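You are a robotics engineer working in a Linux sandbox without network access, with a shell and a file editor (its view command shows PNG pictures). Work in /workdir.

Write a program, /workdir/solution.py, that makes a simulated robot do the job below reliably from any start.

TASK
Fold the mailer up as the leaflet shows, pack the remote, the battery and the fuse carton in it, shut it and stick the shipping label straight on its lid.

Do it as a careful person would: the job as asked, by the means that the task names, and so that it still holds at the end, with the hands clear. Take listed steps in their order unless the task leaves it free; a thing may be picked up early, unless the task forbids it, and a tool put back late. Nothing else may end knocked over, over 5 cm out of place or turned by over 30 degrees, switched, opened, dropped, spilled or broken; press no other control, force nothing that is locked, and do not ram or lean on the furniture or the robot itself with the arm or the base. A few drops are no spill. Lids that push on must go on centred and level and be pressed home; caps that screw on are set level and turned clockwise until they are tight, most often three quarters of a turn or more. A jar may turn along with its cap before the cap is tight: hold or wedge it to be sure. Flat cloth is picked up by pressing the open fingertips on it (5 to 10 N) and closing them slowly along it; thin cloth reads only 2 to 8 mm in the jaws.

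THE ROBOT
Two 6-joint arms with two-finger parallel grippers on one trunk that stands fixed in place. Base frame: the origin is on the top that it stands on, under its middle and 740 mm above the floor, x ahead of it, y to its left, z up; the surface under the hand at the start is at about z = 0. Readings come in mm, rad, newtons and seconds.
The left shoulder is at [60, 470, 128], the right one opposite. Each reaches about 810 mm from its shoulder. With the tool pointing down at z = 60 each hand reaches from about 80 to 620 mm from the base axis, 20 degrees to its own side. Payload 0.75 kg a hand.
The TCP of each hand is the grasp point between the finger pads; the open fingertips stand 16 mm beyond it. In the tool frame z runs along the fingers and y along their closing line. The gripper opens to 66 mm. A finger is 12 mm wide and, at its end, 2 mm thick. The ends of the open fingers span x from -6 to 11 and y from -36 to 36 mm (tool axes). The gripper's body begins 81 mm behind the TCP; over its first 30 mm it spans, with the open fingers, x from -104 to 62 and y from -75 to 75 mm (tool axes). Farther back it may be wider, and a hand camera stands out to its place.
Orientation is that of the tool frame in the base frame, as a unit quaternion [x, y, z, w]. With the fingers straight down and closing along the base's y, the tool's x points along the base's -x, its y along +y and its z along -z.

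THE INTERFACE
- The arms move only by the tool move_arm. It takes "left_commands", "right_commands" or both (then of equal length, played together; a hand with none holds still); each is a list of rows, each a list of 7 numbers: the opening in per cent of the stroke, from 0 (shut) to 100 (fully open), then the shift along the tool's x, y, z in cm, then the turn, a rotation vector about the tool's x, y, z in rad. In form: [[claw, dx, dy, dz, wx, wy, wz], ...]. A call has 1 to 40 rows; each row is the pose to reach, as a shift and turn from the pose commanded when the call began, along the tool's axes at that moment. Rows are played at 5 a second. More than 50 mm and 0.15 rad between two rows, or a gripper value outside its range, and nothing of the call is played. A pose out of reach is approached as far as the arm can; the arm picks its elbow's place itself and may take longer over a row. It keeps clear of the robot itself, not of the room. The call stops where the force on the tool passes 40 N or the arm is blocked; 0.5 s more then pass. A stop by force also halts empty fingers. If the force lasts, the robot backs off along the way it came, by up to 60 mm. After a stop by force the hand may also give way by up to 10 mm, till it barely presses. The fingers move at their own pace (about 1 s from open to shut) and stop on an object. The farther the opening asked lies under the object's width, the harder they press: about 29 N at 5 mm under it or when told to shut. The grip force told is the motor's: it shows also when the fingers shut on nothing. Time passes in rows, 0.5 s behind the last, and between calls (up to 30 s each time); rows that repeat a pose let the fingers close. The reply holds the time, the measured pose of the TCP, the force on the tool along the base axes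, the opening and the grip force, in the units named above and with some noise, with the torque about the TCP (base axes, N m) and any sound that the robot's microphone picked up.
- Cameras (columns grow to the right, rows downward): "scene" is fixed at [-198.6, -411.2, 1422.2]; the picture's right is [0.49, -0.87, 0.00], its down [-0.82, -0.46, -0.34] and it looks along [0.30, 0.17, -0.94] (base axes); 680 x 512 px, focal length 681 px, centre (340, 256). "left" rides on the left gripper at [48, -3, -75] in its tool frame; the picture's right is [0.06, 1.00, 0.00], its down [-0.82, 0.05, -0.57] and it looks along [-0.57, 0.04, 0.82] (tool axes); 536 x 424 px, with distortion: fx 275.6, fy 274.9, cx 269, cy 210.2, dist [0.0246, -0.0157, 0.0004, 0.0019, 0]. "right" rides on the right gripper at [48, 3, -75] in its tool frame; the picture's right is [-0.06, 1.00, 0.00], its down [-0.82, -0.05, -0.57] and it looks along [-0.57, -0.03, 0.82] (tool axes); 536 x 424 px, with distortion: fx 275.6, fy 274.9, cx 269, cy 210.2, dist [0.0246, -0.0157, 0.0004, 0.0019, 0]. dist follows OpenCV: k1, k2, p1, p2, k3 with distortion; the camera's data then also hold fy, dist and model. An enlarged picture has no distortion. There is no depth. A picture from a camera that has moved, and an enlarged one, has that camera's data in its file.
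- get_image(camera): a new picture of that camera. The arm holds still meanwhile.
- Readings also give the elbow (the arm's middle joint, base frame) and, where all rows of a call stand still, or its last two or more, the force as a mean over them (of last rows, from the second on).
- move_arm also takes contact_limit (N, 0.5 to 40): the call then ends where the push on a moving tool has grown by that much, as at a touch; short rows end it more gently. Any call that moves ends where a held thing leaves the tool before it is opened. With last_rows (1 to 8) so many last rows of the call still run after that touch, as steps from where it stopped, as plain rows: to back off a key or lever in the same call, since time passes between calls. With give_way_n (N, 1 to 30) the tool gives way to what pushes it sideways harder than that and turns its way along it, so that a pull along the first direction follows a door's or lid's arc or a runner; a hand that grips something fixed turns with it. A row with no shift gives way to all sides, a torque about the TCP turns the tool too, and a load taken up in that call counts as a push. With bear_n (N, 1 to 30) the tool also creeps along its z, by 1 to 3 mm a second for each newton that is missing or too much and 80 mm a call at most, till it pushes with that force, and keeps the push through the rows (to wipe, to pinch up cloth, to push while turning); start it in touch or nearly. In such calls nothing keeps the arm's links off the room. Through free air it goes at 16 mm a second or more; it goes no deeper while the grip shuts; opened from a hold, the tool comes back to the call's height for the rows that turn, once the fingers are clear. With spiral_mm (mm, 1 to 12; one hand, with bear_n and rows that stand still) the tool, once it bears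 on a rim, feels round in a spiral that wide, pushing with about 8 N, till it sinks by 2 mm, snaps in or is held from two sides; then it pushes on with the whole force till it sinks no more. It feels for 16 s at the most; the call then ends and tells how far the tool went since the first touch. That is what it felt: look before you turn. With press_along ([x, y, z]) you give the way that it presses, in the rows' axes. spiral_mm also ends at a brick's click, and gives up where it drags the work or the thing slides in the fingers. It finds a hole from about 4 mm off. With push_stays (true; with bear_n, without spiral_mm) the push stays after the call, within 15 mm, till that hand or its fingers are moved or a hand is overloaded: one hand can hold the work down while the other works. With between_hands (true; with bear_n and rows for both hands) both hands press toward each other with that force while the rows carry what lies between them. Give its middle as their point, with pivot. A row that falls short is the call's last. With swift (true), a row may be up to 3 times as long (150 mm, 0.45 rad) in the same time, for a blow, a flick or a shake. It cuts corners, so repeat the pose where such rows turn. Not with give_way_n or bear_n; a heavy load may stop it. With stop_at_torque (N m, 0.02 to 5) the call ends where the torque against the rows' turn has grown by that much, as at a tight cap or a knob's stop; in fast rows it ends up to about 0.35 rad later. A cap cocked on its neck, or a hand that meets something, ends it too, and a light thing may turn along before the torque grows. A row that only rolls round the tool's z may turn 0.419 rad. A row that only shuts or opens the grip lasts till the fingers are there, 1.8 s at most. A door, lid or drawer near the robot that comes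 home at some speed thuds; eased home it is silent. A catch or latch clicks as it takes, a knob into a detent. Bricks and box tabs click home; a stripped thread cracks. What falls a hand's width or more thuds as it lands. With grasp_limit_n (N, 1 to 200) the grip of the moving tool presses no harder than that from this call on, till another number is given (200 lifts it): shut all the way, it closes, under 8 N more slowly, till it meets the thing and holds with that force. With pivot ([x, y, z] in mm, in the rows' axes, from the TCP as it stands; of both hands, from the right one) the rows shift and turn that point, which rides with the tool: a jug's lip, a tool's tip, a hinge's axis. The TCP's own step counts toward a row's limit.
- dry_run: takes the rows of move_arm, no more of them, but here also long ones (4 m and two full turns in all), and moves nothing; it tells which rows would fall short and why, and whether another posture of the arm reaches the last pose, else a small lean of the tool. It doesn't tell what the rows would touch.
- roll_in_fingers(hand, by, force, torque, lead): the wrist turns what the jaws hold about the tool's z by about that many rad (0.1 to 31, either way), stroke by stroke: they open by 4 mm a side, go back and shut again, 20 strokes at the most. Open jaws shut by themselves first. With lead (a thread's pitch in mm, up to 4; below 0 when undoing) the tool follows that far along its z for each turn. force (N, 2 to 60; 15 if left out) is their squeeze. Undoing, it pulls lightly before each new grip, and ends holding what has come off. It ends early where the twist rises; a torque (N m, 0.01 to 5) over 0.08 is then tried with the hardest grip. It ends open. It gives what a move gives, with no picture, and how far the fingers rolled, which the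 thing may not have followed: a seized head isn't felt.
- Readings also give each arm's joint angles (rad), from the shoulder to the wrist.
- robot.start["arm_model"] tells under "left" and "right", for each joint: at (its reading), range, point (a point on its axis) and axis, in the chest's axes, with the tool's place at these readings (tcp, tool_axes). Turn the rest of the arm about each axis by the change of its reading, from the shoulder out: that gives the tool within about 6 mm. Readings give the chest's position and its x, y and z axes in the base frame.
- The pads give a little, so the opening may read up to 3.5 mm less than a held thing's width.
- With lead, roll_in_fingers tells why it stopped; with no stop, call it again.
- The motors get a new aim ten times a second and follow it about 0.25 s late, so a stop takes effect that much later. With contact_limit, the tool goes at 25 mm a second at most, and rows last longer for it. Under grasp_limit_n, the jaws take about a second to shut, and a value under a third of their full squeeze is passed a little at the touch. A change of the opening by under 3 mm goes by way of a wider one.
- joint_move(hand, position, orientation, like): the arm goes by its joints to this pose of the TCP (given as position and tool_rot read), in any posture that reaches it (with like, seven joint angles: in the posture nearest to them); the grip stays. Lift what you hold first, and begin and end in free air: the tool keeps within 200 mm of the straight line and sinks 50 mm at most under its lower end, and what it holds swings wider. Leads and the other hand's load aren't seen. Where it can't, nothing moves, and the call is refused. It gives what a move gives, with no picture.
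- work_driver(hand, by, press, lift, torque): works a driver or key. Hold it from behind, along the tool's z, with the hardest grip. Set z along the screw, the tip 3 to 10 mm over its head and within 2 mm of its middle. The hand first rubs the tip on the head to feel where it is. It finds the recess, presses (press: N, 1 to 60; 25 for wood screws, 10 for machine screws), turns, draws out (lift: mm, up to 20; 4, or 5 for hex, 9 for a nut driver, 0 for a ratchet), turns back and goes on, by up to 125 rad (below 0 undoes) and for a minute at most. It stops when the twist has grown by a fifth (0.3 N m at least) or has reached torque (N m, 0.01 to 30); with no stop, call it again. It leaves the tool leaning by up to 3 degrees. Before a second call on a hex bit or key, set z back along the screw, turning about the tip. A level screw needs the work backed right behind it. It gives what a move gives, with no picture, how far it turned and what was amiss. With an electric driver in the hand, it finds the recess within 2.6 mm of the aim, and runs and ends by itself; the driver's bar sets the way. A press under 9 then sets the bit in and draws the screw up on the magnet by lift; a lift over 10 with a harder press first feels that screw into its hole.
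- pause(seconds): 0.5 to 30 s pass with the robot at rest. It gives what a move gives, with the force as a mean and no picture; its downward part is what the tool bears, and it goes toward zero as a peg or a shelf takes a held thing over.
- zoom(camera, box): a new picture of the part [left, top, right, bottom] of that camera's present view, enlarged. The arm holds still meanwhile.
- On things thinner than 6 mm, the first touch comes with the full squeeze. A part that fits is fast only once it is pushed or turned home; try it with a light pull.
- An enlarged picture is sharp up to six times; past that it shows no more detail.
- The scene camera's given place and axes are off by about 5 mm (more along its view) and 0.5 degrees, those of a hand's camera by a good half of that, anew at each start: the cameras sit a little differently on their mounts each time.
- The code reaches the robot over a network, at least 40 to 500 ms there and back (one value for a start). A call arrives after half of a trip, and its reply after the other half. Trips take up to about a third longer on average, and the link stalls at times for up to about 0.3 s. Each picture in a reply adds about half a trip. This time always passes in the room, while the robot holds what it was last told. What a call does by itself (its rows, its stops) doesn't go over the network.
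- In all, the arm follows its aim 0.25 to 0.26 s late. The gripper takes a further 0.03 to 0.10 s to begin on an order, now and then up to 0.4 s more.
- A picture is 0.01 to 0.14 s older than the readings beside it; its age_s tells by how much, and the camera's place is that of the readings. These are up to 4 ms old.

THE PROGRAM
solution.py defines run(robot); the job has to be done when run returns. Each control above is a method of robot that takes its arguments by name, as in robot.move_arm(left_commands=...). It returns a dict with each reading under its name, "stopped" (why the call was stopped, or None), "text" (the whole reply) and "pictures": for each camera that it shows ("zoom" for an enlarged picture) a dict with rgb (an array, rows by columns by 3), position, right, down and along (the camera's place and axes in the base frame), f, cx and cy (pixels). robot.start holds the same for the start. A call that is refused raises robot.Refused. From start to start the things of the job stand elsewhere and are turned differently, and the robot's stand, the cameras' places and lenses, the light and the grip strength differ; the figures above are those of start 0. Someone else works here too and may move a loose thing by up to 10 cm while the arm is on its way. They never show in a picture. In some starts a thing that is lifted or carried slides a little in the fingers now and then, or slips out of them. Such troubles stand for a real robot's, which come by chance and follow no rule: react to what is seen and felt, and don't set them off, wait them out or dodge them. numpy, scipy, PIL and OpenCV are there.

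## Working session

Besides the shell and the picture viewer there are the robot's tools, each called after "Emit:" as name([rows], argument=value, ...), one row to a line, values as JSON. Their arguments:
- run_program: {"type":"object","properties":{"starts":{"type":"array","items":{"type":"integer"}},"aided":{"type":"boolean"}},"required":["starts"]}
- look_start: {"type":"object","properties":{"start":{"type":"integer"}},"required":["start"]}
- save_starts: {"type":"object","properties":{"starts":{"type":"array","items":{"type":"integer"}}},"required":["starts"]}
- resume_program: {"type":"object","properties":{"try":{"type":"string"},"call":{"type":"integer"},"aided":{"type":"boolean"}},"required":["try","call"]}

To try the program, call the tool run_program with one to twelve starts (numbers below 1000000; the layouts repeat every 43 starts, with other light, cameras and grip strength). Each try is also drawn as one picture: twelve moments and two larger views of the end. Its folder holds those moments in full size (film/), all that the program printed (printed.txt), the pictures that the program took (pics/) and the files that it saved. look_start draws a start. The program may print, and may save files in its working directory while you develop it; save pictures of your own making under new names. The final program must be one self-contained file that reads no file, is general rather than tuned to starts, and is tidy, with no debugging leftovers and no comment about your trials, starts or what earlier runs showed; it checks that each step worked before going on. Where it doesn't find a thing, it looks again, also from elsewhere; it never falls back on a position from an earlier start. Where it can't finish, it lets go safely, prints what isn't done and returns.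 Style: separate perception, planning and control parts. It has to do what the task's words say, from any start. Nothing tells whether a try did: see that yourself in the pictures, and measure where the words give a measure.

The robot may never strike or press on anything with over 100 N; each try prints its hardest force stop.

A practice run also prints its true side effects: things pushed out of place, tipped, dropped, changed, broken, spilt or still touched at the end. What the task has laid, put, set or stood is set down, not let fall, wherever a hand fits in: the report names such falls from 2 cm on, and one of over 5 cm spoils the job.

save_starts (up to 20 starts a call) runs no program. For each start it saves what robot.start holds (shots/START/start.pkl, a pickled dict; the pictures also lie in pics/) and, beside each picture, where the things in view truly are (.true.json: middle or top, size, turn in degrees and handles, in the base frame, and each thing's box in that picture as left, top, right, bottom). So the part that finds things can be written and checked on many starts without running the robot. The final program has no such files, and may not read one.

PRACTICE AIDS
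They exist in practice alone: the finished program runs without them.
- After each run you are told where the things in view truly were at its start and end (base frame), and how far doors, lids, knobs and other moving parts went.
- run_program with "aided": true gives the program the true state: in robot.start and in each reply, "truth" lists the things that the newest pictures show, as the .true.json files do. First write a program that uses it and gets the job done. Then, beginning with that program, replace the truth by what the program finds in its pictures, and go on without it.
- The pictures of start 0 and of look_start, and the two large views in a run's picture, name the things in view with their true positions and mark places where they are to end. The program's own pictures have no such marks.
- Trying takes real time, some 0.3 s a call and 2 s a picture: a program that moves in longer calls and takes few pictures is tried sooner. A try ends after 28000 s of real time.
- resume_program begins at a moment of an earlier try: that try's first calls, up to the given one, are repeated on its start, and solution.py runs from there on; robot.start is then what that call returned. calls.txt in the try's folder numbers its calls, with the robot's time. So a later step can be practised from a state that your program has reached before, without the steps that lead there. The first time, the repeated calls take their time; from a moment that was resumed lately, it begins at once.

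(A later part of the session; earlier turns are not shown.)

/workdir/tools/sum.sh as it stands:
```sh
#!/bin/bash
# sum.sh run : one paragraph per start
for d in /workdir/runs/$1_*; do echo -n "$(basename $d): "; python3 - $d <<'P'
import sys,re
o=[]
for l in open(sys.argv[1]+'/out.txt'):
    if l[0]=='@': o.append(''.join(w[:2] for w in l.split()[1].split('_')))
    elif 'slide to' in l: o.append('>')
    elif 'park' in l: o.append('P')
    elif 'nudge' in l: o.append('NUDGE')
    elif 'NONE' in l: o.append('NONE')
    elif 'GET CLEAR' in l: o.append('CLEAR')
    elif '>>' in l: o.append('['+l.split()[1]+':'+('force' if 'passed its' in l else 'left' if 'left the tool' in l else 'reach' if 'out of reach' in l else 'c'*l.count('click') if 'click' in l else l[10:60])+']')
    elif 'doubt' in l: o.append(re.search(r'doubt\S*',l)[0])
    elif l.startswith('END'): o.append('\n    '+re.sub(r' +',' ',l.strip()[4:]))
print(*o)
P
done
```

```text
truly, at the start (base frame, mm): mailer middle [300.0, -77.0, 2.0], turned -91.0 degrees; remote middle [434.0, 131.0, 8.0], turned 85.0 degrees; mailer inside top [304.0, -77.0, 3.0], turned -91.0 degrees; battery middle [112.0, 278.0, 8.0], turned 72.0 degrees; fuse carton middle [391.0, 284.0, 8.0], turned 74.0 degrees; shipping label middle [246.0, -478.0, 75.0], turned -67.0 degrees; mailer left inner wall middle [303.0, 134.0, 2.0], turned to 0.0 degrees (shut 90.0, open 0.0); mailer left wall top middle [302.0, 96.0, 2.0], turned to 0.0 degrees (shut 90.0, open 0.0); mailer left outer wall middle [302.0, 57.0, 2.0], turned to -0.0 degrees (shut 90.0, open 0.0); mailer left back ear middle [395.0, 43.0, 2.0], turned to 0.0 degrees (shut 90.0, open 0.0); mailer left front ear middle [208.0, 46.0, 2.0], turned to -0.0 degrees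 (shut 90.0, open 0.0); mailer back wall middle [394.0, -79.0, 2.0], turned to -0.0 degrees (shut 90.0, open 0.0); mailer right outer wall middle [297.0, -211.0, 2.0], turned to -0.0 degrees (shut 90.0, open 0.0); mailer right back ear middle [391.0, -200.0, 2.0], turned to 0.0 degrees (shut 90.0, open 0.0); mailer right wall top middle [297.0, -250.0, 2.0], turned to 0.0 degrees (shut 90.0, open 0.0); mailer front wall middle [205.0, -75.0, 2.0], turned to 0.0 degrees (shut 90.0, open 0.0)
truly, at the end (base frame, mm): mailer middle [300.0, 3.0, 2.0], turned -85.0 degrees; remote middle [302.0, 57.0, 11.0], turned -86.0 degrees; mailer inside top [304.0, 4.0, 3.0], turned -85.0 degrees; battery middle [307.0, -50.0, 11.0], turned -84.0 degrees; fuse carton middle [302.0, 1.0, 11.0], turned -85.0 degrees; shipping label middle [306.0, -8.0, 72.0], turned -84.0 degrees; mailer right wall top middle [308.0, -91.0, 72.0], turned to 94.7 degrees (shut 90.0, open 0.0); mailer left wall top middle [291.0, 98.0, 73.0], turned to 85.4 degrees (shut 90.0, open 0.0); mailer right outer wall middle [309.0, -95.0, 37.0], turned to 89.6 degrees (shut 90.0, open 0.0); mailer right lid wing middle [316.0, -83.0, 43.0], turned to 89.3 degrees (shut 90.0, open 0.0); mailer left outer wall middle [291.0, 102.0, 37.0], turned to 89.6 degrees (shut 90.0, open 0.0); mailer right back ear middle [344.0, -88.0, 38.0], turned to 89.5 degrees (shut 90.0, open 0.0); mailer left lid wing middle [301.0, 90.0, 44.0], turned to 92.7 degrees (shut 90.0, open 0.0); mailer left back ear middle [327.0, 101.0, 38.0], turned to 89.5 degrees (shut 90.0, open 0.0); mailer left inner wall middle [292.0, 94.0, 38.0], turned to 94.0 degrees (shut 90.0, open 0.0); mailer right inner wall middle [308.0, -88.0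, 37.0], turned to 84.7 degrees (shut 90.0, open 0.0)
truly, parts that move: mailer left inner wall turns from 90 (shut) to 0 (open) degrees: 0 at the start, 0 to 104 on the way, 94 at the end; mailer left wall top turns from 90 (shut) to 0 (open) degrees: 0 at the start, 0 to 98.9 on the way, 85.4 at the end; mailer left outer wall turns from 90 (shut) to 0 (open) degrees: -0 at the start, -0 to 90.4 on the way, 89.6 at the end; mailer left back ear turns from 90 (shut) to 0 (open) degrees: 0 at the start, -1 to 139.7 on the way, 89.5 at the end; mailer left front ear turns from 90 (shut) to 0 (open) degrees: -0 at the start, -19.8 to 147.5 on the way, 89.5 at the end; mailer back wall turns from 90 (shut) to 0 (open) degrees: -0 at the start, -0 to 91.1 on the way, 85.2 at the end; mailer right outer wall turns from 90 (shut) to 0 (open) degrees: -0 at the start, -0.2 to 90.4 on the way, 89.6 at the end; mailer right back ear turns from 90 (shut) to 0 (open) degrees: 0 at the start, -11.8 to 139.7 on the way, 89.5 at the end

start 320: the program ran to its end; ended at 1052 s after 388 calls; force stops 0; side effects: none; picture: runs/052_start320/film.png
truly, at the start (base frame, mm): mailer middle [233.0, 57.0, 2.0], turned -107.0 degrees; remote middle [310.0, 357.0, 8.0], turned -150.0 degrees; mailer inside top [236.0, 55.0, 3.0], turned -107.0 degrees; battery middle [432.0, 247.0, 8.0], turned 80.0 degrees; fuse carton middle [499.0, 380.0, 8.0], turned -90.0 degrees; shipping label middle [301.0, -382.0, 75.0], turned -66.0 degrees; mailer back wall middle [323.0, 30.0, 2.0], turned to -0.0 degrees (shut 90.0, open 0.0); mailer right back ear middle [287.0, -86.0, 2.0], turned to 0.0 degrees (shut 90.0, open 0.0); mailer lid middle [412.0, 3.0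, 2.0], turned to -0.0 degrees (shut 90.0, open 0.0); mailer right outer wall middle [194.0, -72.0, 2.0], turned to -0.0 degrees (shut 90.0, open 0.0); mailer right lid wing middle [380.0, -106.0, 2.0], turned to 0.0 degrees (shut 90.0, open 0.0); mailer left back ear middle [356.0, 146.0, 2.0], turned to 0.0 degrees (shut 90.0, open 0.0); mailer right wall top middle [183.0, -109.0, 2.0], turned to 0.0 degrees (shut 90.0, open 0.0); mailer front wall middle [142.0, 83.0, 2.0], turned to 0.0 degrees (shut 90.0, open 0.0); mailer left outer wall middle [271.0, 185.0, 2.0], turned to -0.0 degrees (shut 90.0, open 0.0); mailer right front ear middle [109.0, -33.0, 2.0], turned to -0.0 degrees (shut 90.0, open 0.0)
truly, at the end (base frame, mm): mailer middle [282.0, 4.0, 2.0], turned -102.0 degrees; remote middle [300.0, 53.0, 11.0], turned 77.0 degrees; mailer inside top [286.0, 3.0, 3.0], turned -102.0 degrees; battery middle [272.0, -52.0, 11.0], turned -101.0 degrees; shipping label middle [285.0, -11.0, 72.0], turned -102.0 degrees; mailer left wall top middle [303.0, 97.0, 72.0], turned to 94.7 degrees (shut 90.0, open 0.0); mailer right wall top middle [262.0, -89.0, 73.0], turned to 85.0 degrees (shut 90.0, open 0.0); mailer left outer wall middle [303.0, 100.0, 37.0], turned to 89.6 degrees (shut 90.0, open 0.0); mailer right outer wall middle [261.0, -92.0, 37.0], turned to 89.6 degrees (shut 90.0, open 0.0); mailer left lid wing middle [309.0, 85.0, 44.0], turned to 95.0 degrees (shut 90.0, open 0.0); mailer right lid wing middle [272.0, -83.0, 43.0], turned to 89.8 degrees (shut 90.0, open 0.0); mailer left back ear middle [337.0, 89.0, 38.0], turned to 89.5 degrees (shut 90.0, open 0.0); mailer right back ear middle [297.0, -97.0, 38.0], turned to 89.5 degrees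 (shut 90.0, open 0.0); mailer left inner wall middle [302.0, 93.0, 37.0], turned to 84.7 degrees (shut 90.0, open 0.0); mailer right inner wall middle [263.0, -86.0, 38.0], turned to 94.4 degrees (shut 90.0, open 0.0); mailer left front ear middle [270.0, 104.0, 37.0], turned to 89.5 degrees (shut 90.0, open 0.0)
truly, parts that move: mailer back wall turns from 90 (shut) to 0 (open) degrees: -0 at the start, -0 to 91.1 on the way, 85.3 at the end; mailer right back ear turns from 90 (shut) to 0 (open) degrees: 0 at the start, -11.9 to 139.3 on the way, 89.5 at the end; mailer lid turns from 90 (shut) to 0 (open) degrees: -0 at the start, -19.2 to 97.1 on the way, 97.1 at the end; mailer right outer wall turns from 90 (shut) to 0 (open) degrees: -0 at the start, -1 to 90.4 on the way, 89.6 at the end; mailer right lid wing turns from 90 (shut) to 0 (open) degrees: 0 at the start, 0 to 160.3 on the way, 89.8 at the end; mailer left back ear turns from 90 (shut) to 0 (open) degrees: 0 at the start, -1.1 to 139.5 on the way, 89.5 at the end; mailer right wall top turns from 90 (shut) to 0 (open) degrees: 0 at the start, -0.3 to 97.9 on the way, 85 at the end; mailer front wall turns from 90 (shut) to 0 (open) degrees: 0 at the start, 0 to 144.3 on the way, 88.2 at the end

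start 323: the program ran to its end; ended at 1014 s after 433 calls; force stops 6, the hardest at 40 N; side effects: pilot remote was dropped, not set down; remote was let fall 8 cm into its place; picture: runs/052_start323/film.png
truly, at the start (base frame, mm): mailer middle [288.0, 51.0, 2.0], turned -89.0 degrees; remote middle [536.0, 276.0, 8.0], turned 75.0 degrees; mailer inside top [292.0, 51.0, 3.0], turned -89.0 degrees; battery middle [314.0, 396.0, 8.0], turned -126.0 degrees; fuse carton middle [160.0, 280.0, 8.0], turned -49.0 degrees; shipping label middle [275.0, -359.0, 75.0], turned -71.0 degrees; mailer right back ear middle [384.0, -69.0, 2.0], turned to 0.0 degrees (shut 90.0, open 0.0); mailer right outer wall middle [291.0, -83.0, 2.0], turned to -0.0 degrees (shut 90.0, open 0.0); mailer right wall top middle [292.0, -122.0, 2.0], turned to 0.0 degrees (shut 90.0, open 0.0); mailer back wall middle [383.0, 53.0, 2.0], turned to -0.0 degrees (shut 90.0, open 0.0); mailer right inner wall middle [293.0, -160.0, 2.0], turned to 0.0 degrees (shut 90.0, open 0.0); mailer right lid wing middle [478.0, -59.0, 2.0], turned to 0.0 degrees (shut 90.0, open 0.0); mailer right front ear middle [198.0, -72.0, 2.0], turned to -0.0 degrees (shut 90.0, open 0.0); mailer lid middle [476.0, 55.0, 2.0], turned to -0.0 degrees (shut 90.0, open 0.0); mailer front wall middle [194.0, 49.0, 2.0], turned to 0.0 degrees (shut 90.0, open 0.0); mailer left inner wall middle [284.0, 262.0, 2.0], turned to 0.0 degrees (shut 90.0, open 0.0)
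truly, at the end (base frame, mm): mailer middle [283.0, 34.0, 2.0], turned -88.0 degrees; remote middle [280.0, 86.0, 11.0], turned -92.0 degrees; mailer inside top [287.0, 34.0, 3.0], turned -88.0 degrees; battery middle [285.0, -23.0, 11.0], turned 92.0 degrees; fuse carton middle [284.0, 30.0, 11.0], turned -88.0 degrees; shipping label middle [293.0, 19.0, 72.0], turned 92.0 degrees; mailer left wall top middle [280.0, 129.0, 72.0], turned to 94.7 degrees (shut 90.0, open 0.0); mailer right wall top middle [285.0, -61.0, 72.0], turned to 94.2 degrees (shut 90.0, open 0.0); mailer left outer wall middle [280.0, 133.0, 37.0], turned to 89.6 degrees (shut 90.0, open 0.0); mailer right outer wall middle [286.0, -64.0, 37.0], turned to 89.6 degrees (shut 90.0, open 0.0); mailer right lid wing middle [294.0, -53.0, 43.0], turned to 89.2 degrees (shut 90.0, open 0.0); mailer left lid wing middle [288.0, 120.0, 44.0], turned to 93.9 degrees (shut 90.0, open 0.0); mailer left back ear middle [315.0, 130.0, 38.0], turned to 89.5 degrees (shut 90.0, open 0.0); mailer right back ear middle [321.0, -60.0, 38.0], turned to 89.5 degrees (shut 90.0, open 0.0); mailer left inner wall middle [280.0, 126.0, 37.0], turned to 84.7 degrees (shut 90.0, open 0.0); mailer right inner wall middle [285.0, -57.0, 37.0], turned to 85.2 degrees (shut 90.0, open 0.0)
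truly, parts that move: mailer right back ear turns from 90 (shut) to 0 (open) degrees: 0 at the start, -11.8 to 139.5 on the way, 89.5 at the end; mailer right outer wall turns from 90 (shut) to 0 (open) degrees: -0 at the start, -0.8 to 90.4 on the way, 89.6 at the end; mailer right wall top turns from 90 (shut) to 0 (open) degrees: 0 at the start, -0.3 to 97.8 on the way, 94.2 at the end; mailer back wall turns from 90 (shut) to 0 (open) degrees: -0 at the start, -0 to 91.1 on the way, 85.2 at the end; mailer right inner wall turns from 90 (shut) to 0 (open) degrees: 0 at the start, 0 to 98.7 on the way, 85.2 at the end; mailer right lid wing turns from 90 (shut) to 0 (open) degrees: 0 at the start, 0 to 162.7 on the way, 89.2 at the end; mailer right front ear turns from 90 (shut) to 0 (open) degrees: -0 at the start, -18.8 to 145.9 on the way, 89.5 at the end; mailer lid turns from 90 (shut) to 0 (open) degrees: -0 at the start, -18.8 to 97.1 on the way, 97.1 at the end

start 327: the program ran to its end; ended at 908 s after 369 calls; force stops 0; side effects: none; picture: runs/052_start327/film.png
truly, at the start (base frame, mm): mailer middle [433.0, -3.0, 2.0], turned 31.0 degrees; remote middle [131.0, 338.0, 8.0], turned -74.0 degrees; mailer inside top [431.0, 1.0, 3.0], turned 31.0 degrees; battery middle [94.0, 125.0, 8.0], turned -141.0 degrees; fuse carton middle [251.0, 371.0, 8.0], turned 65.0 degrees; shipping label middle [120.0, -314.0, 75.0], turned -67.0 degrees; mailer left back ear middle [281.0, 15.0, 2.0], turned to 0.0 degrees (shut 90.0, open 0.0); mailer left outer wall middle [317.0, -71.0, 2.0], turned to -0.0 degrees (shut 90.0, open 0.0); mailer left wall top middle [284.0, -91.0, 2.0], turned to 0.0 degrees (shut 90.0, open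 0.0); mailer left inner wall middle [251.0, -110.0, 2.0], turned to 0.0 degrees (shut 90.0, open 0.0); mailer left lid wing middle [239.0, 101.0, 2.0], turned to 0.0 degrees (shut 90.0, open 0.0); mailer back wall middle [384.0, 79.0, 2.0], turned to -0.0 degrees (shut 90.0, open 0.0); mailer left front ear middle [376.0, -145.0, 2.0], turned to -0.0 degrees (shut 90.0, open 0.0); mailer lid middle [337.0, 158.0, 2.0], turned to -0.0 degrees (shut 90.0, open 0.0); mailer front wall middle [481.0, -84.0, 2.0], turned to 0.0 degrees (shut 90.0, open 0.0); mailer tuck flap middle [292.0, 235.0, 2.0], turned to -0.0 degrees (shut 90.0, open 0.0)
truly, at the end (base frame, mm): mailer middle [349.0, 147.0, 2.0], turned -91.0 degrees; remote middle [357.0, 197.0, 11.0], turned 89.0 degrees; mailer inside top [353.0, 147.0, 3.0], turned -91.0 degrees; battery middle [94.0, 125.0, 8.0], turned -141.0 degrees; fuse carton middle [252.0, 492.0, 8.0], turned 65.0 degrees; shipping label middle [120.0, -314.0, 75.0], turned -67.0 degrees; mailer left lid wing middle [420.0, 233.0, 135.0], turned to 88.8 degrees (shut 90.0, open 0.0); mailer right lid wing middle [417.0, 61.0, 135.0], turned to 95.2 degrees (shut 90.0, open 0.0); mailer left wall top middle [350.0, 242.0, 73.0], turned to 81.3 degrees (shut 90.0, open 0.0); mailer right wall top middle [347.0, 51.0, 73.0], turned to 82.6 degrees (shut 90.0, open 0.0); mailer tuck flap middle [484.0, 144.0, 202.0], turned to -1.5 degrees (shut 90.0, open 0.0); mailer left outer wall middle [350.0, 245.0, 37.0], turned to 89.6 degrees (shut 90.0, open 0.0); mailer right outer wall middle [347.0, 48.0, 37.0], turned to 89.6 degrees (shut 90.0, open 0.0); mailer left back ear middle [387.0, 241.0, 38.0], turned to 89.5 degrees (shut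 90.0, open 0.0); mailer right back ear middle [384.0, 51.0, 38.0], turned to 89.6 degrees (shut 90.0, open 0.0); mailer left inner wall middle [350.0, 238.0, 39.0], turned to 98.1 degrees (shut 90.0, open 0.0)
truly, parts that move: mailer left back ear turns from 90 (shut) to 0 (open) degrees: 0 at the start, -1 to 140.2 on the way, 89.5 at the end; mailer left outer wall turns from 90 (shut) to 0 (open) degrees: -0 at the start, -0 to 90.4 on the way, 89.6 at the end; mailer left wall top turns from 90 (shut) to 0 (open) degrees: 0 at the start, 0 to 89 on the way, 81.3 at the end; mailer left inner wall turns from 90 (shut) to 0 (open) degrees: 0 at the start, -0.1 to 106.4 on the way, 98.1 at the end; mailer left lid wing turns from 90 (shut) to 0 (open) degrees: 0 at the start, 0 to 159.9 on the way, 88.8 at the end; mailer back wall turns from 90 (shut) to 0 (open) degrees: -0 at the start, -0 to 91.3 on the way, 83.4 at the end; mailer left front ear turns from 90 (shut) to 0 (open) degrees: -0 at the start, -17.9 to 148 on the way, 89.5 at the end; mailer lid turns from 90 (shut) to 0 (open) degrees: -0 at the start, -20.7 to 11.3 on the way, -20.7 at the end
Stopped: the battery is not to be seen. Not done: packing the items, shutting the lid, sticking the label on, pressing the label down, checking the parcel.

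start 333: the program ran to its end; ended at 1001 s after 392 calls; force stops 1, the hardest at 40 N; side effects: none; picture: runs/052_start333/film.png
truly, at the start (base frame, mm): mailer middle [183.0, 72.0, 2.0], turned -109.0 degrees; remote middle [336.0, 239.0, 8.0], turned 174.0 degrees; mailer inside top [187.0, 71.0, 3.0], turned -109.0 degrees; battery middle [86.0, 290.0, 8.0], turned 116.0 degrees; fuse carton middle [252.0, 375.0, 8.0], turned 51.0 degrees; shipping label middle [280.0, -390.0, 75.0], turned -99.0 degrees; label feeder middle [323.0, -397.0, 38.0], turned -99.0 degrees; leaflet middle [573.0, -397.0, 133.0], turned -91.0 degrees; mailer left inner wall middle [254.0, 271.0, 2.0], turned to 0.0 degrees (shut 90.0, open 0.0); mailer left wall top middle [241.0, 235.0, 2.0], turned to 0.0 degrees (shut 90.0, open 0.0); mailer left outer wall middle [228.0, 199.0, 2.0], turned to -0.0 degrees (shut 90.0, open 0.0); mailer left back ear middle [312.0, 156.0, 2.0], turned to 0.0 degrees (shut 90.0, open 0.0); mailer left front ear middle [136.0, 218.0, 2.0], turned to -0.0 degrees (shut 90.0, open 0.0); mailer left lid wing middle [398.0, 117.0, 2.0], turned to 0.0 degrees (shut 90.0, open 0.0); mailer back wall middle [273.0, 41.0, 2.0], turned to -0.0 degrees (shut 90.0, open 0.0); mailer front wall middle [94.0, 104.0, 2.0], turned to 0.0 degrees (shut 90.0, open 0.0)
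truly, at the end (base frame, mm): mailer middle [280.0, 31.0, 2.0], turned -91.0 degrees; remote middle [288.0, 84.0, 11.0], turned 88.0 degrees; mailer inside top [284.0, 31.0, 3.0], turned -91.0 degrees; battery middle [281.0, -24.0, 11.0], turned 89.0 degrees; fuse carton middle [281.0, 28.0, 11.0], turned -92.0 degrees; shipping label middle [289.0, 14.0, 72.0], turned 88.0 degrees; mailer right wall top middle [278.0, -64.0, 73.0], turned to 84.1 degrees (shut 90.0, open 0.0); mailer left wall top middle [282.0, 127.0, 73.0], turned to 89.6 degrees (shut 90.0, open 0.0); mailer right lid wing middle [288.0, -56.0, 43.0], turned to 89.2 degrees (shut 90.0, open 0.0); mailer right outer wall middle [278.0, -67.0, 37.0], turned to 89.6 degrees (shut 90.0, open 0.0); mailer right back ear middle [314.0, -64.0, 38.0], turned to 89.5 degrees (shut 90.0, open 0.0); mailer left outer wall middle [282.0, 130.0, 37.0], turned to 89.6 degrees (shut 90.0, open 0.0); mailer left lid wing middle [291.0, 117.0, 43.0], turned to 93.2 degrees (shut 90.0, open 0.0); mailer left back ear middle [318.0, 126.0, 38.0], turned to 89.5 degrees (shut 90.0, open 0.0); mailer right inner wall middle [278.0, -60.0, 38.0], turned to 95.3 degrees (shut 90.0, open 0.0); mailer left inner wall middle [282.0, 123.0, 38.0], turned to 89.8 degrees (shut 90.0, open 0.0)
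truly, parts that move: mailer left inner wall turns from 90 (shut) to 0 (open) degrees: 0 at the start, 0 to 109.7 on the way, 89.8 at the end; mailer left wall top turns from 90 (shut) to 0 (open) degrees: 0 at the start, 0 to 98.1 on the way, 89.6 at the end; mailer left outer wall turns from 90 (shut) to 0 (open) degrees: -0 at the start, -0 to 90.4 on the way, 89.6 at the end; mailer left back ear turns from 90 (shut) to 0 (open) degrees: 0 at the start, -1.1 to 142.5 on the way, 89.5 at the end; mailer left front ear turns from 90 (shut) to 0 (open) degrees: -0 at the start, -22.4 to 148.6 on the way, 89.5 at the end; mailer left lid wing turns from 90 (shut) to 0 (open) degrees: 0 at the start, 0 to 167.1 on the way, 93.2 at the end; mailer back wall turns from 90 (shut) to 0 (open) degrees: -0 at the start, -0 to 91.1 on the way, 84.1 at the end; mailer front wall turns from 90 (shut) to 0 (open) degrees: 0 at the start, 0 to 144.6 on the way, 88.8 at the end

start 334: the program ran to its end; ended at 971 s after 414 calls; force stops 0; side effects: none; picture: runs/052_start334/film.png
truly, at the start (base frame, mm): mailer middle [278.0, -169.0, 2.0], turned -117.0 degrees; remote middle [426.0, 122.0, 8.0], turned 121.0 degrees; mailer inside top [282.0, -171.0, 3.0], turned -117.0 degrees; battery middle [218.0, 151.0, 8.0], turned 120.0 degrees; fuse carton middle [317.0, 251.0, 8.0], turned -73.0 degrees; shipping label middle [254.0, -501.0, 75.0], turned -102.0 degrees; mailer left inner wall middle [374.0, 19.0, 2.0], turned to 0.0 degrees (shut 90.0, open 0.0); mailer left wall top middle [357.0, -15.0, 2.0], turned to 0.0 degrees (shut 90.0, open 0.0); mailer left outer wall middle [339.0, -50.0, 2.0], turned to -0.0 degrees (shut 90.0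, open 0.0); mailer left front ear middle [251.0, -19.0, 2.0], turned to -0.0 degrees (shut 90.0, open 0.0); mailer left back ear middle [416.0, -104.0, 2.0], turned to 0.0 degrees (shut 90.0, open 0.0); mailer front wall middle [194.0, -126.0, 2.0], turned to 0.0 degrees (shut 90.0, open 0.0); mailer left lid wing middle [497.0, -153.0, 2.0], turned to 0.0 degrees (shut 90.0, open 0.0); mailer back wall middle [363.0, -212.0, 2.0], turned to -0.0 degrees (shut 90.0, open 0.0); mailer right outer wall middle [217.0, -289.0, 2.0], turned to -0.0 degrees (shut 90.0, open 0.0); mailer right back ear middle [306.0, -320.0, 2.0], turned to 0.0 degrees (shut 90.0, open 0.0)
truly, at the end (base frame, mm): mailer middle [281.0, 26.0, 2.0], turned -90.0 degrees; remote middle [288.0, 82.0, 11.0], turned -91.0 degrees; mailer inside top [285.0, 26.0, 3.0], turned -90.0 degrees; battery middle [281.0, -29.0, 11.0], turned 90.0 degrees; fuse carton middle [283.0, 27.0, 11.0], turned 90.0 degrees; shipping label middle [293.0, 11.0, 72.0], turned 89.0 degrees; mailer left wall top middle [281.0, 121.0, 72.0], turned to 93.9 degrees (shut 90.0, open 0.0); mailer right wall top middle [282.0, -69.0, 72.0], turned to 94.7 degrees (shut 90.0, open 0.0); mailer left outer wall middle [281.0, 125.0, 37.0], turned to 89.6 degrees (shut 90.0, open 0.0); mailer right lid wing middle [290.0, -61.0, 43.0], turned to 89.6 degrees (shut 90.0, open 0.0); mailer right outer wall middle [282.0, -72.0, 37.0], turned to 89.6 degrees (shut 90.0, open 0.0); mailer left lid wing middle [289.0, 112.0, 44.0], turned to 91.5 degrees (shut 90.0, open 0.0); mailer left back ear middle [316.0, 121.0, 38.0], turned to 89.5 degrees (shut 90.0, open 0.0); mailer right back ear middle [317.0, -69.0, 38.0], turned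 to 89.5 degrees (shut 90.0, open 0.0); mailer left inner wall middle [281.0, 118.0, 37.0], turned to 85.5 degrees (shut 90.0, open 0.0); mailer right inner wall middle [282.0, -65.0, 37.0], turned to 84.7 degrees (shut 90.0, open 0.0)
truly, parts that move: mailer left inner wall turns from 90 (shut) to 0 (open) degrees: 0 at the start, -0.1 to 105.8 on the way, 85.5 at the end; mailer left wall top turns from 90 (shut) to 0 (open) degrees: 0 at the start, 0 to 99.6 on the way, 93.9 at the end; mailer left outer wall turns from 90 (shut) to 0 (open) degrees: -0 at the start, -0 to 90.4 on the way, 89.6 at the end; mailer left front ear turns from 90 (shut) to 0 (open) degrees: -0 at the start, -21 to 147.4 on the way, 89.5 at the end; mailer left back ear turns from 90 (shut) to 0 (open) degrees: 0 at the start, -0.9 to 140.8 on the way, 89.5 at the end; mailer front wall turns from 90 (shut) to 0 (open) degrees: 0 at the start, 0 to 144.1 on the way, 89.3 at the end; mailer left lid wing turns from 90 (shut) to 0 (open) degrees: 0 at the start, 0 to 165.5 on the way, 91.5 at the end; mailer back wall turns from 90 (shut) to 0 (open) degrees: -0 at the start, -0 to 91.1 on the way, 85.2 at the end
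```

```bash
cd /workdir && tools/sum.sh 052 2>&1 | cut -c1-400
```

```text
052_start301: seup > P P [52:force] doubt0.17 rafr raba foea foea brsi rosi [180:cc] brsi rosi [213:cc] fowi fowi > leli pa > crli > tuin prli st prla in 
    1050s real 2325s F88 B85 L97 T82 oR90 rR94 iR86 beR90 feR90 wR89 oL90 rL94 iL86 beL90 feL90 wL94 | rem[-51 6 11] -0 t0 bat[57 2 11] -0 t0 fus[ 5 2 11] 180 t0 shi[16 9 72] 179 t2
052_start303: seup > P P doubt0.70 doubt0.53 doubt0.56 CLEAR 
    238s real 523s | rem[-251 -199 8] -140 t0 bat[-346 -5 8] 174 t0 fus[-308 96 8] -30 t0 shi[ 534 -149 75] 27 t0
052_start306: seup > P rafr raba foea > P foea > brsi rosi [182:cc] brsi rosi [212:left] [218:cc] fowi > fowi leli pa > crli tuin prli st prla in 
    947s real 2183s F86 B84 L98 T81 oR90 rR91 iR88 beR90 feR90 wR89 oL90 rL88 iL92 beL90 feL90 wL95 | rem[-53 7 11] 180 t0 bat[55 1 11] -179 t0 fus[ 3 4 11] -179 t0 shi[14 9 72] -1 t2
052_start308: seup > P P rafr raba foea foea > P P brsi rosi > [225:cc] brsi rosi [258:cc] fowi fowi > doubt0.03 doubt0.03 leli pa > crli tuin doubt0.03 prli doubt0.03 st doubt0.04 prla doubt0.04 in 
    1052s real 2299s F88 B86 L97 T82 oR90 rR95 iR85 beR90 feR90 wR89 oL90 rL90 iL89 beL90 feL90 wL94 | rem[-57 8 11] -1 t0 bat[54 4 11] -180 t0 fus[ 0 4 11] 0 t0 shi[16 5 72] -1 t2
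052_start313: seup > P rafr raba foea foea brsi rosi [152:cc] brsi rosi [185:cc] fowi fowi leli pa > NUDGE crli tuin prli st prla in 
    989s real 2173s F86 B85 L97 T82 oR90 rR95 iR85 beR90 feR90 wR89 oL90 rL95 iL85 beL90 feL90 wL93 | rem[-54 7 11] -1 t0 bat[54 0 11] -179 t0 fus[ 2 -1 11] -1 t0 shi[13 7 72] -180 t2
052_start317: seup > rafr raba foea foea > P brsi rosi > [172:cc] brsi rosi [205:cc] fowi fowi > leli pa > NUDGE crli tuin prli st prla in 
    1033s real 2294s F88 B83 L99 T80 oR90 rR84 iR96 beR90 feR90 wR94 oL90 rL81 iL99 beL90 feL90 wL90 | rem[-46 6 11] -180 t0 bat[60 4 11] -178 t0 fus[10 1 11] 179 t0 shi[17 10 72] -180 t2
052_start318: seup > P P rafr raba foea foea brsi rosi [165:cc] brsi rosi [198:cc] fowi fowi > leli pa > crli tuin prli st prla in 
    1000s real 2195s F89 B85 L97 T82 oR90 rR95 iR85 beR90 feR90 wR89 oL90 rL85 iL94 beL90 feL90 wL93 | rem[-54 7 11] -1 t0 bat[53 2 11] 1 t0 fus[ 2 2 11] -0 t0 shi[11 5 72] 1 t2
052_start320: seup > P P rafr raba foea foea brsi rosi [175:cc] brsi rosi [208:cc] fowi fowi leli pa > crli tuin prli st prla in 
    1050s real 2301s F88 B85 L97 T82 oR90 rR85 iR94 beR90 feR90 wR90 oL90 rL95 iL85 beL90 feL90 wL95 | rem[-52 7 11] 179 t0 bat[57 2 11] 1 t0 fus[ 4 3 11] -180 t0 shi[14 6 72] 0 t2
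052_start323: seup > P [37:force] [47:force] [57:force] [67:force] [77:force] [87:force] rafr raba foea foea brsi rosi [211:cc] brsi rosi [244:cc] fowi fowi > leli pa > [315:left] crli tuin prli st prla in 
    1014s real 2188s F88 B85 L97 T82 oR90 rR94 iR85 beR90 feR90 wR89 oL90 rL95 iL85 beL90 feL90 wL94 | rem[-52 -1 11] -4 t0 bat[57 0 11] -180 t0 fus[ 4 1 11] 0 t0 shi[16 10 72] -180 t2
052_start327: seup > rafr > raba > P foea foea > brsi rosi > P [198:cc] brsi rosi [231:cc] fowi fowi > leli pa > NUDGE NONE NONE CLEAR 
    908s real 1964s F88 B83 L-21 oR90 rR83 iR97 beR90 feR90 wR95 oL90 rL81 iL98 beL90 feL90 wL89 | rem[-50 7 11] 180 t0 bat[ 26 -254 8] -50 t0 fus[-344 -102 8] 156 t0 shi[ 464 -221 75] 24 t0
052_start333: seup > P rafr [63:force] rafr raba > foea foea > brsi rosi [183:cc] brsi rosi [216:cc] fowi doubt0.04 fowi doubt0.04 leli doubt0.03 pa > crli tuin prli st prla in 
    999s real 2221s F89 B84 L98 T81 oR90 rR84 iR95 beR90 feR90 wR89 oL90 rL90 iL90 beL90 feL90 wL93 | rem[-53 7 11] 179 t0 bat[55 2 11] -180 t0 fus[ 3 1 11] -1 t0 shi[17 9 72] 179 t2
052_start334: seup > P P P rafr raba foea foea brsi rosi [188:cc] brsi rosi [220:cc] fowi fowi leli pa > [300:left] crli tuin prli st prla in 
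    971s real 2153s F89 B85 L97 T82 oR90 rR95 iR85 beR90 feR90 wR90 oL90 rL94 iL86 beL90 feL90 wL92 | rem[-56 7 11] -1 t0 bat[55 -0 11] 180 t0 fus[-1 2 11] 180 t0 shi[15 12 72] 179 t2
```

```bash
cd /workdir && ls && ls runs | tail -15
```

```text
__pycache__
exp
mk.sh
old
pics
runs
shots
solution.py
src
start0
state
tools
051_start290
051_start299
051_start300
052_start301
052_start303
052_start306
052_start308
052_start313
052_start317
052_start318
052_start320
052_start323
052_start327
052_start333
052_start334
```

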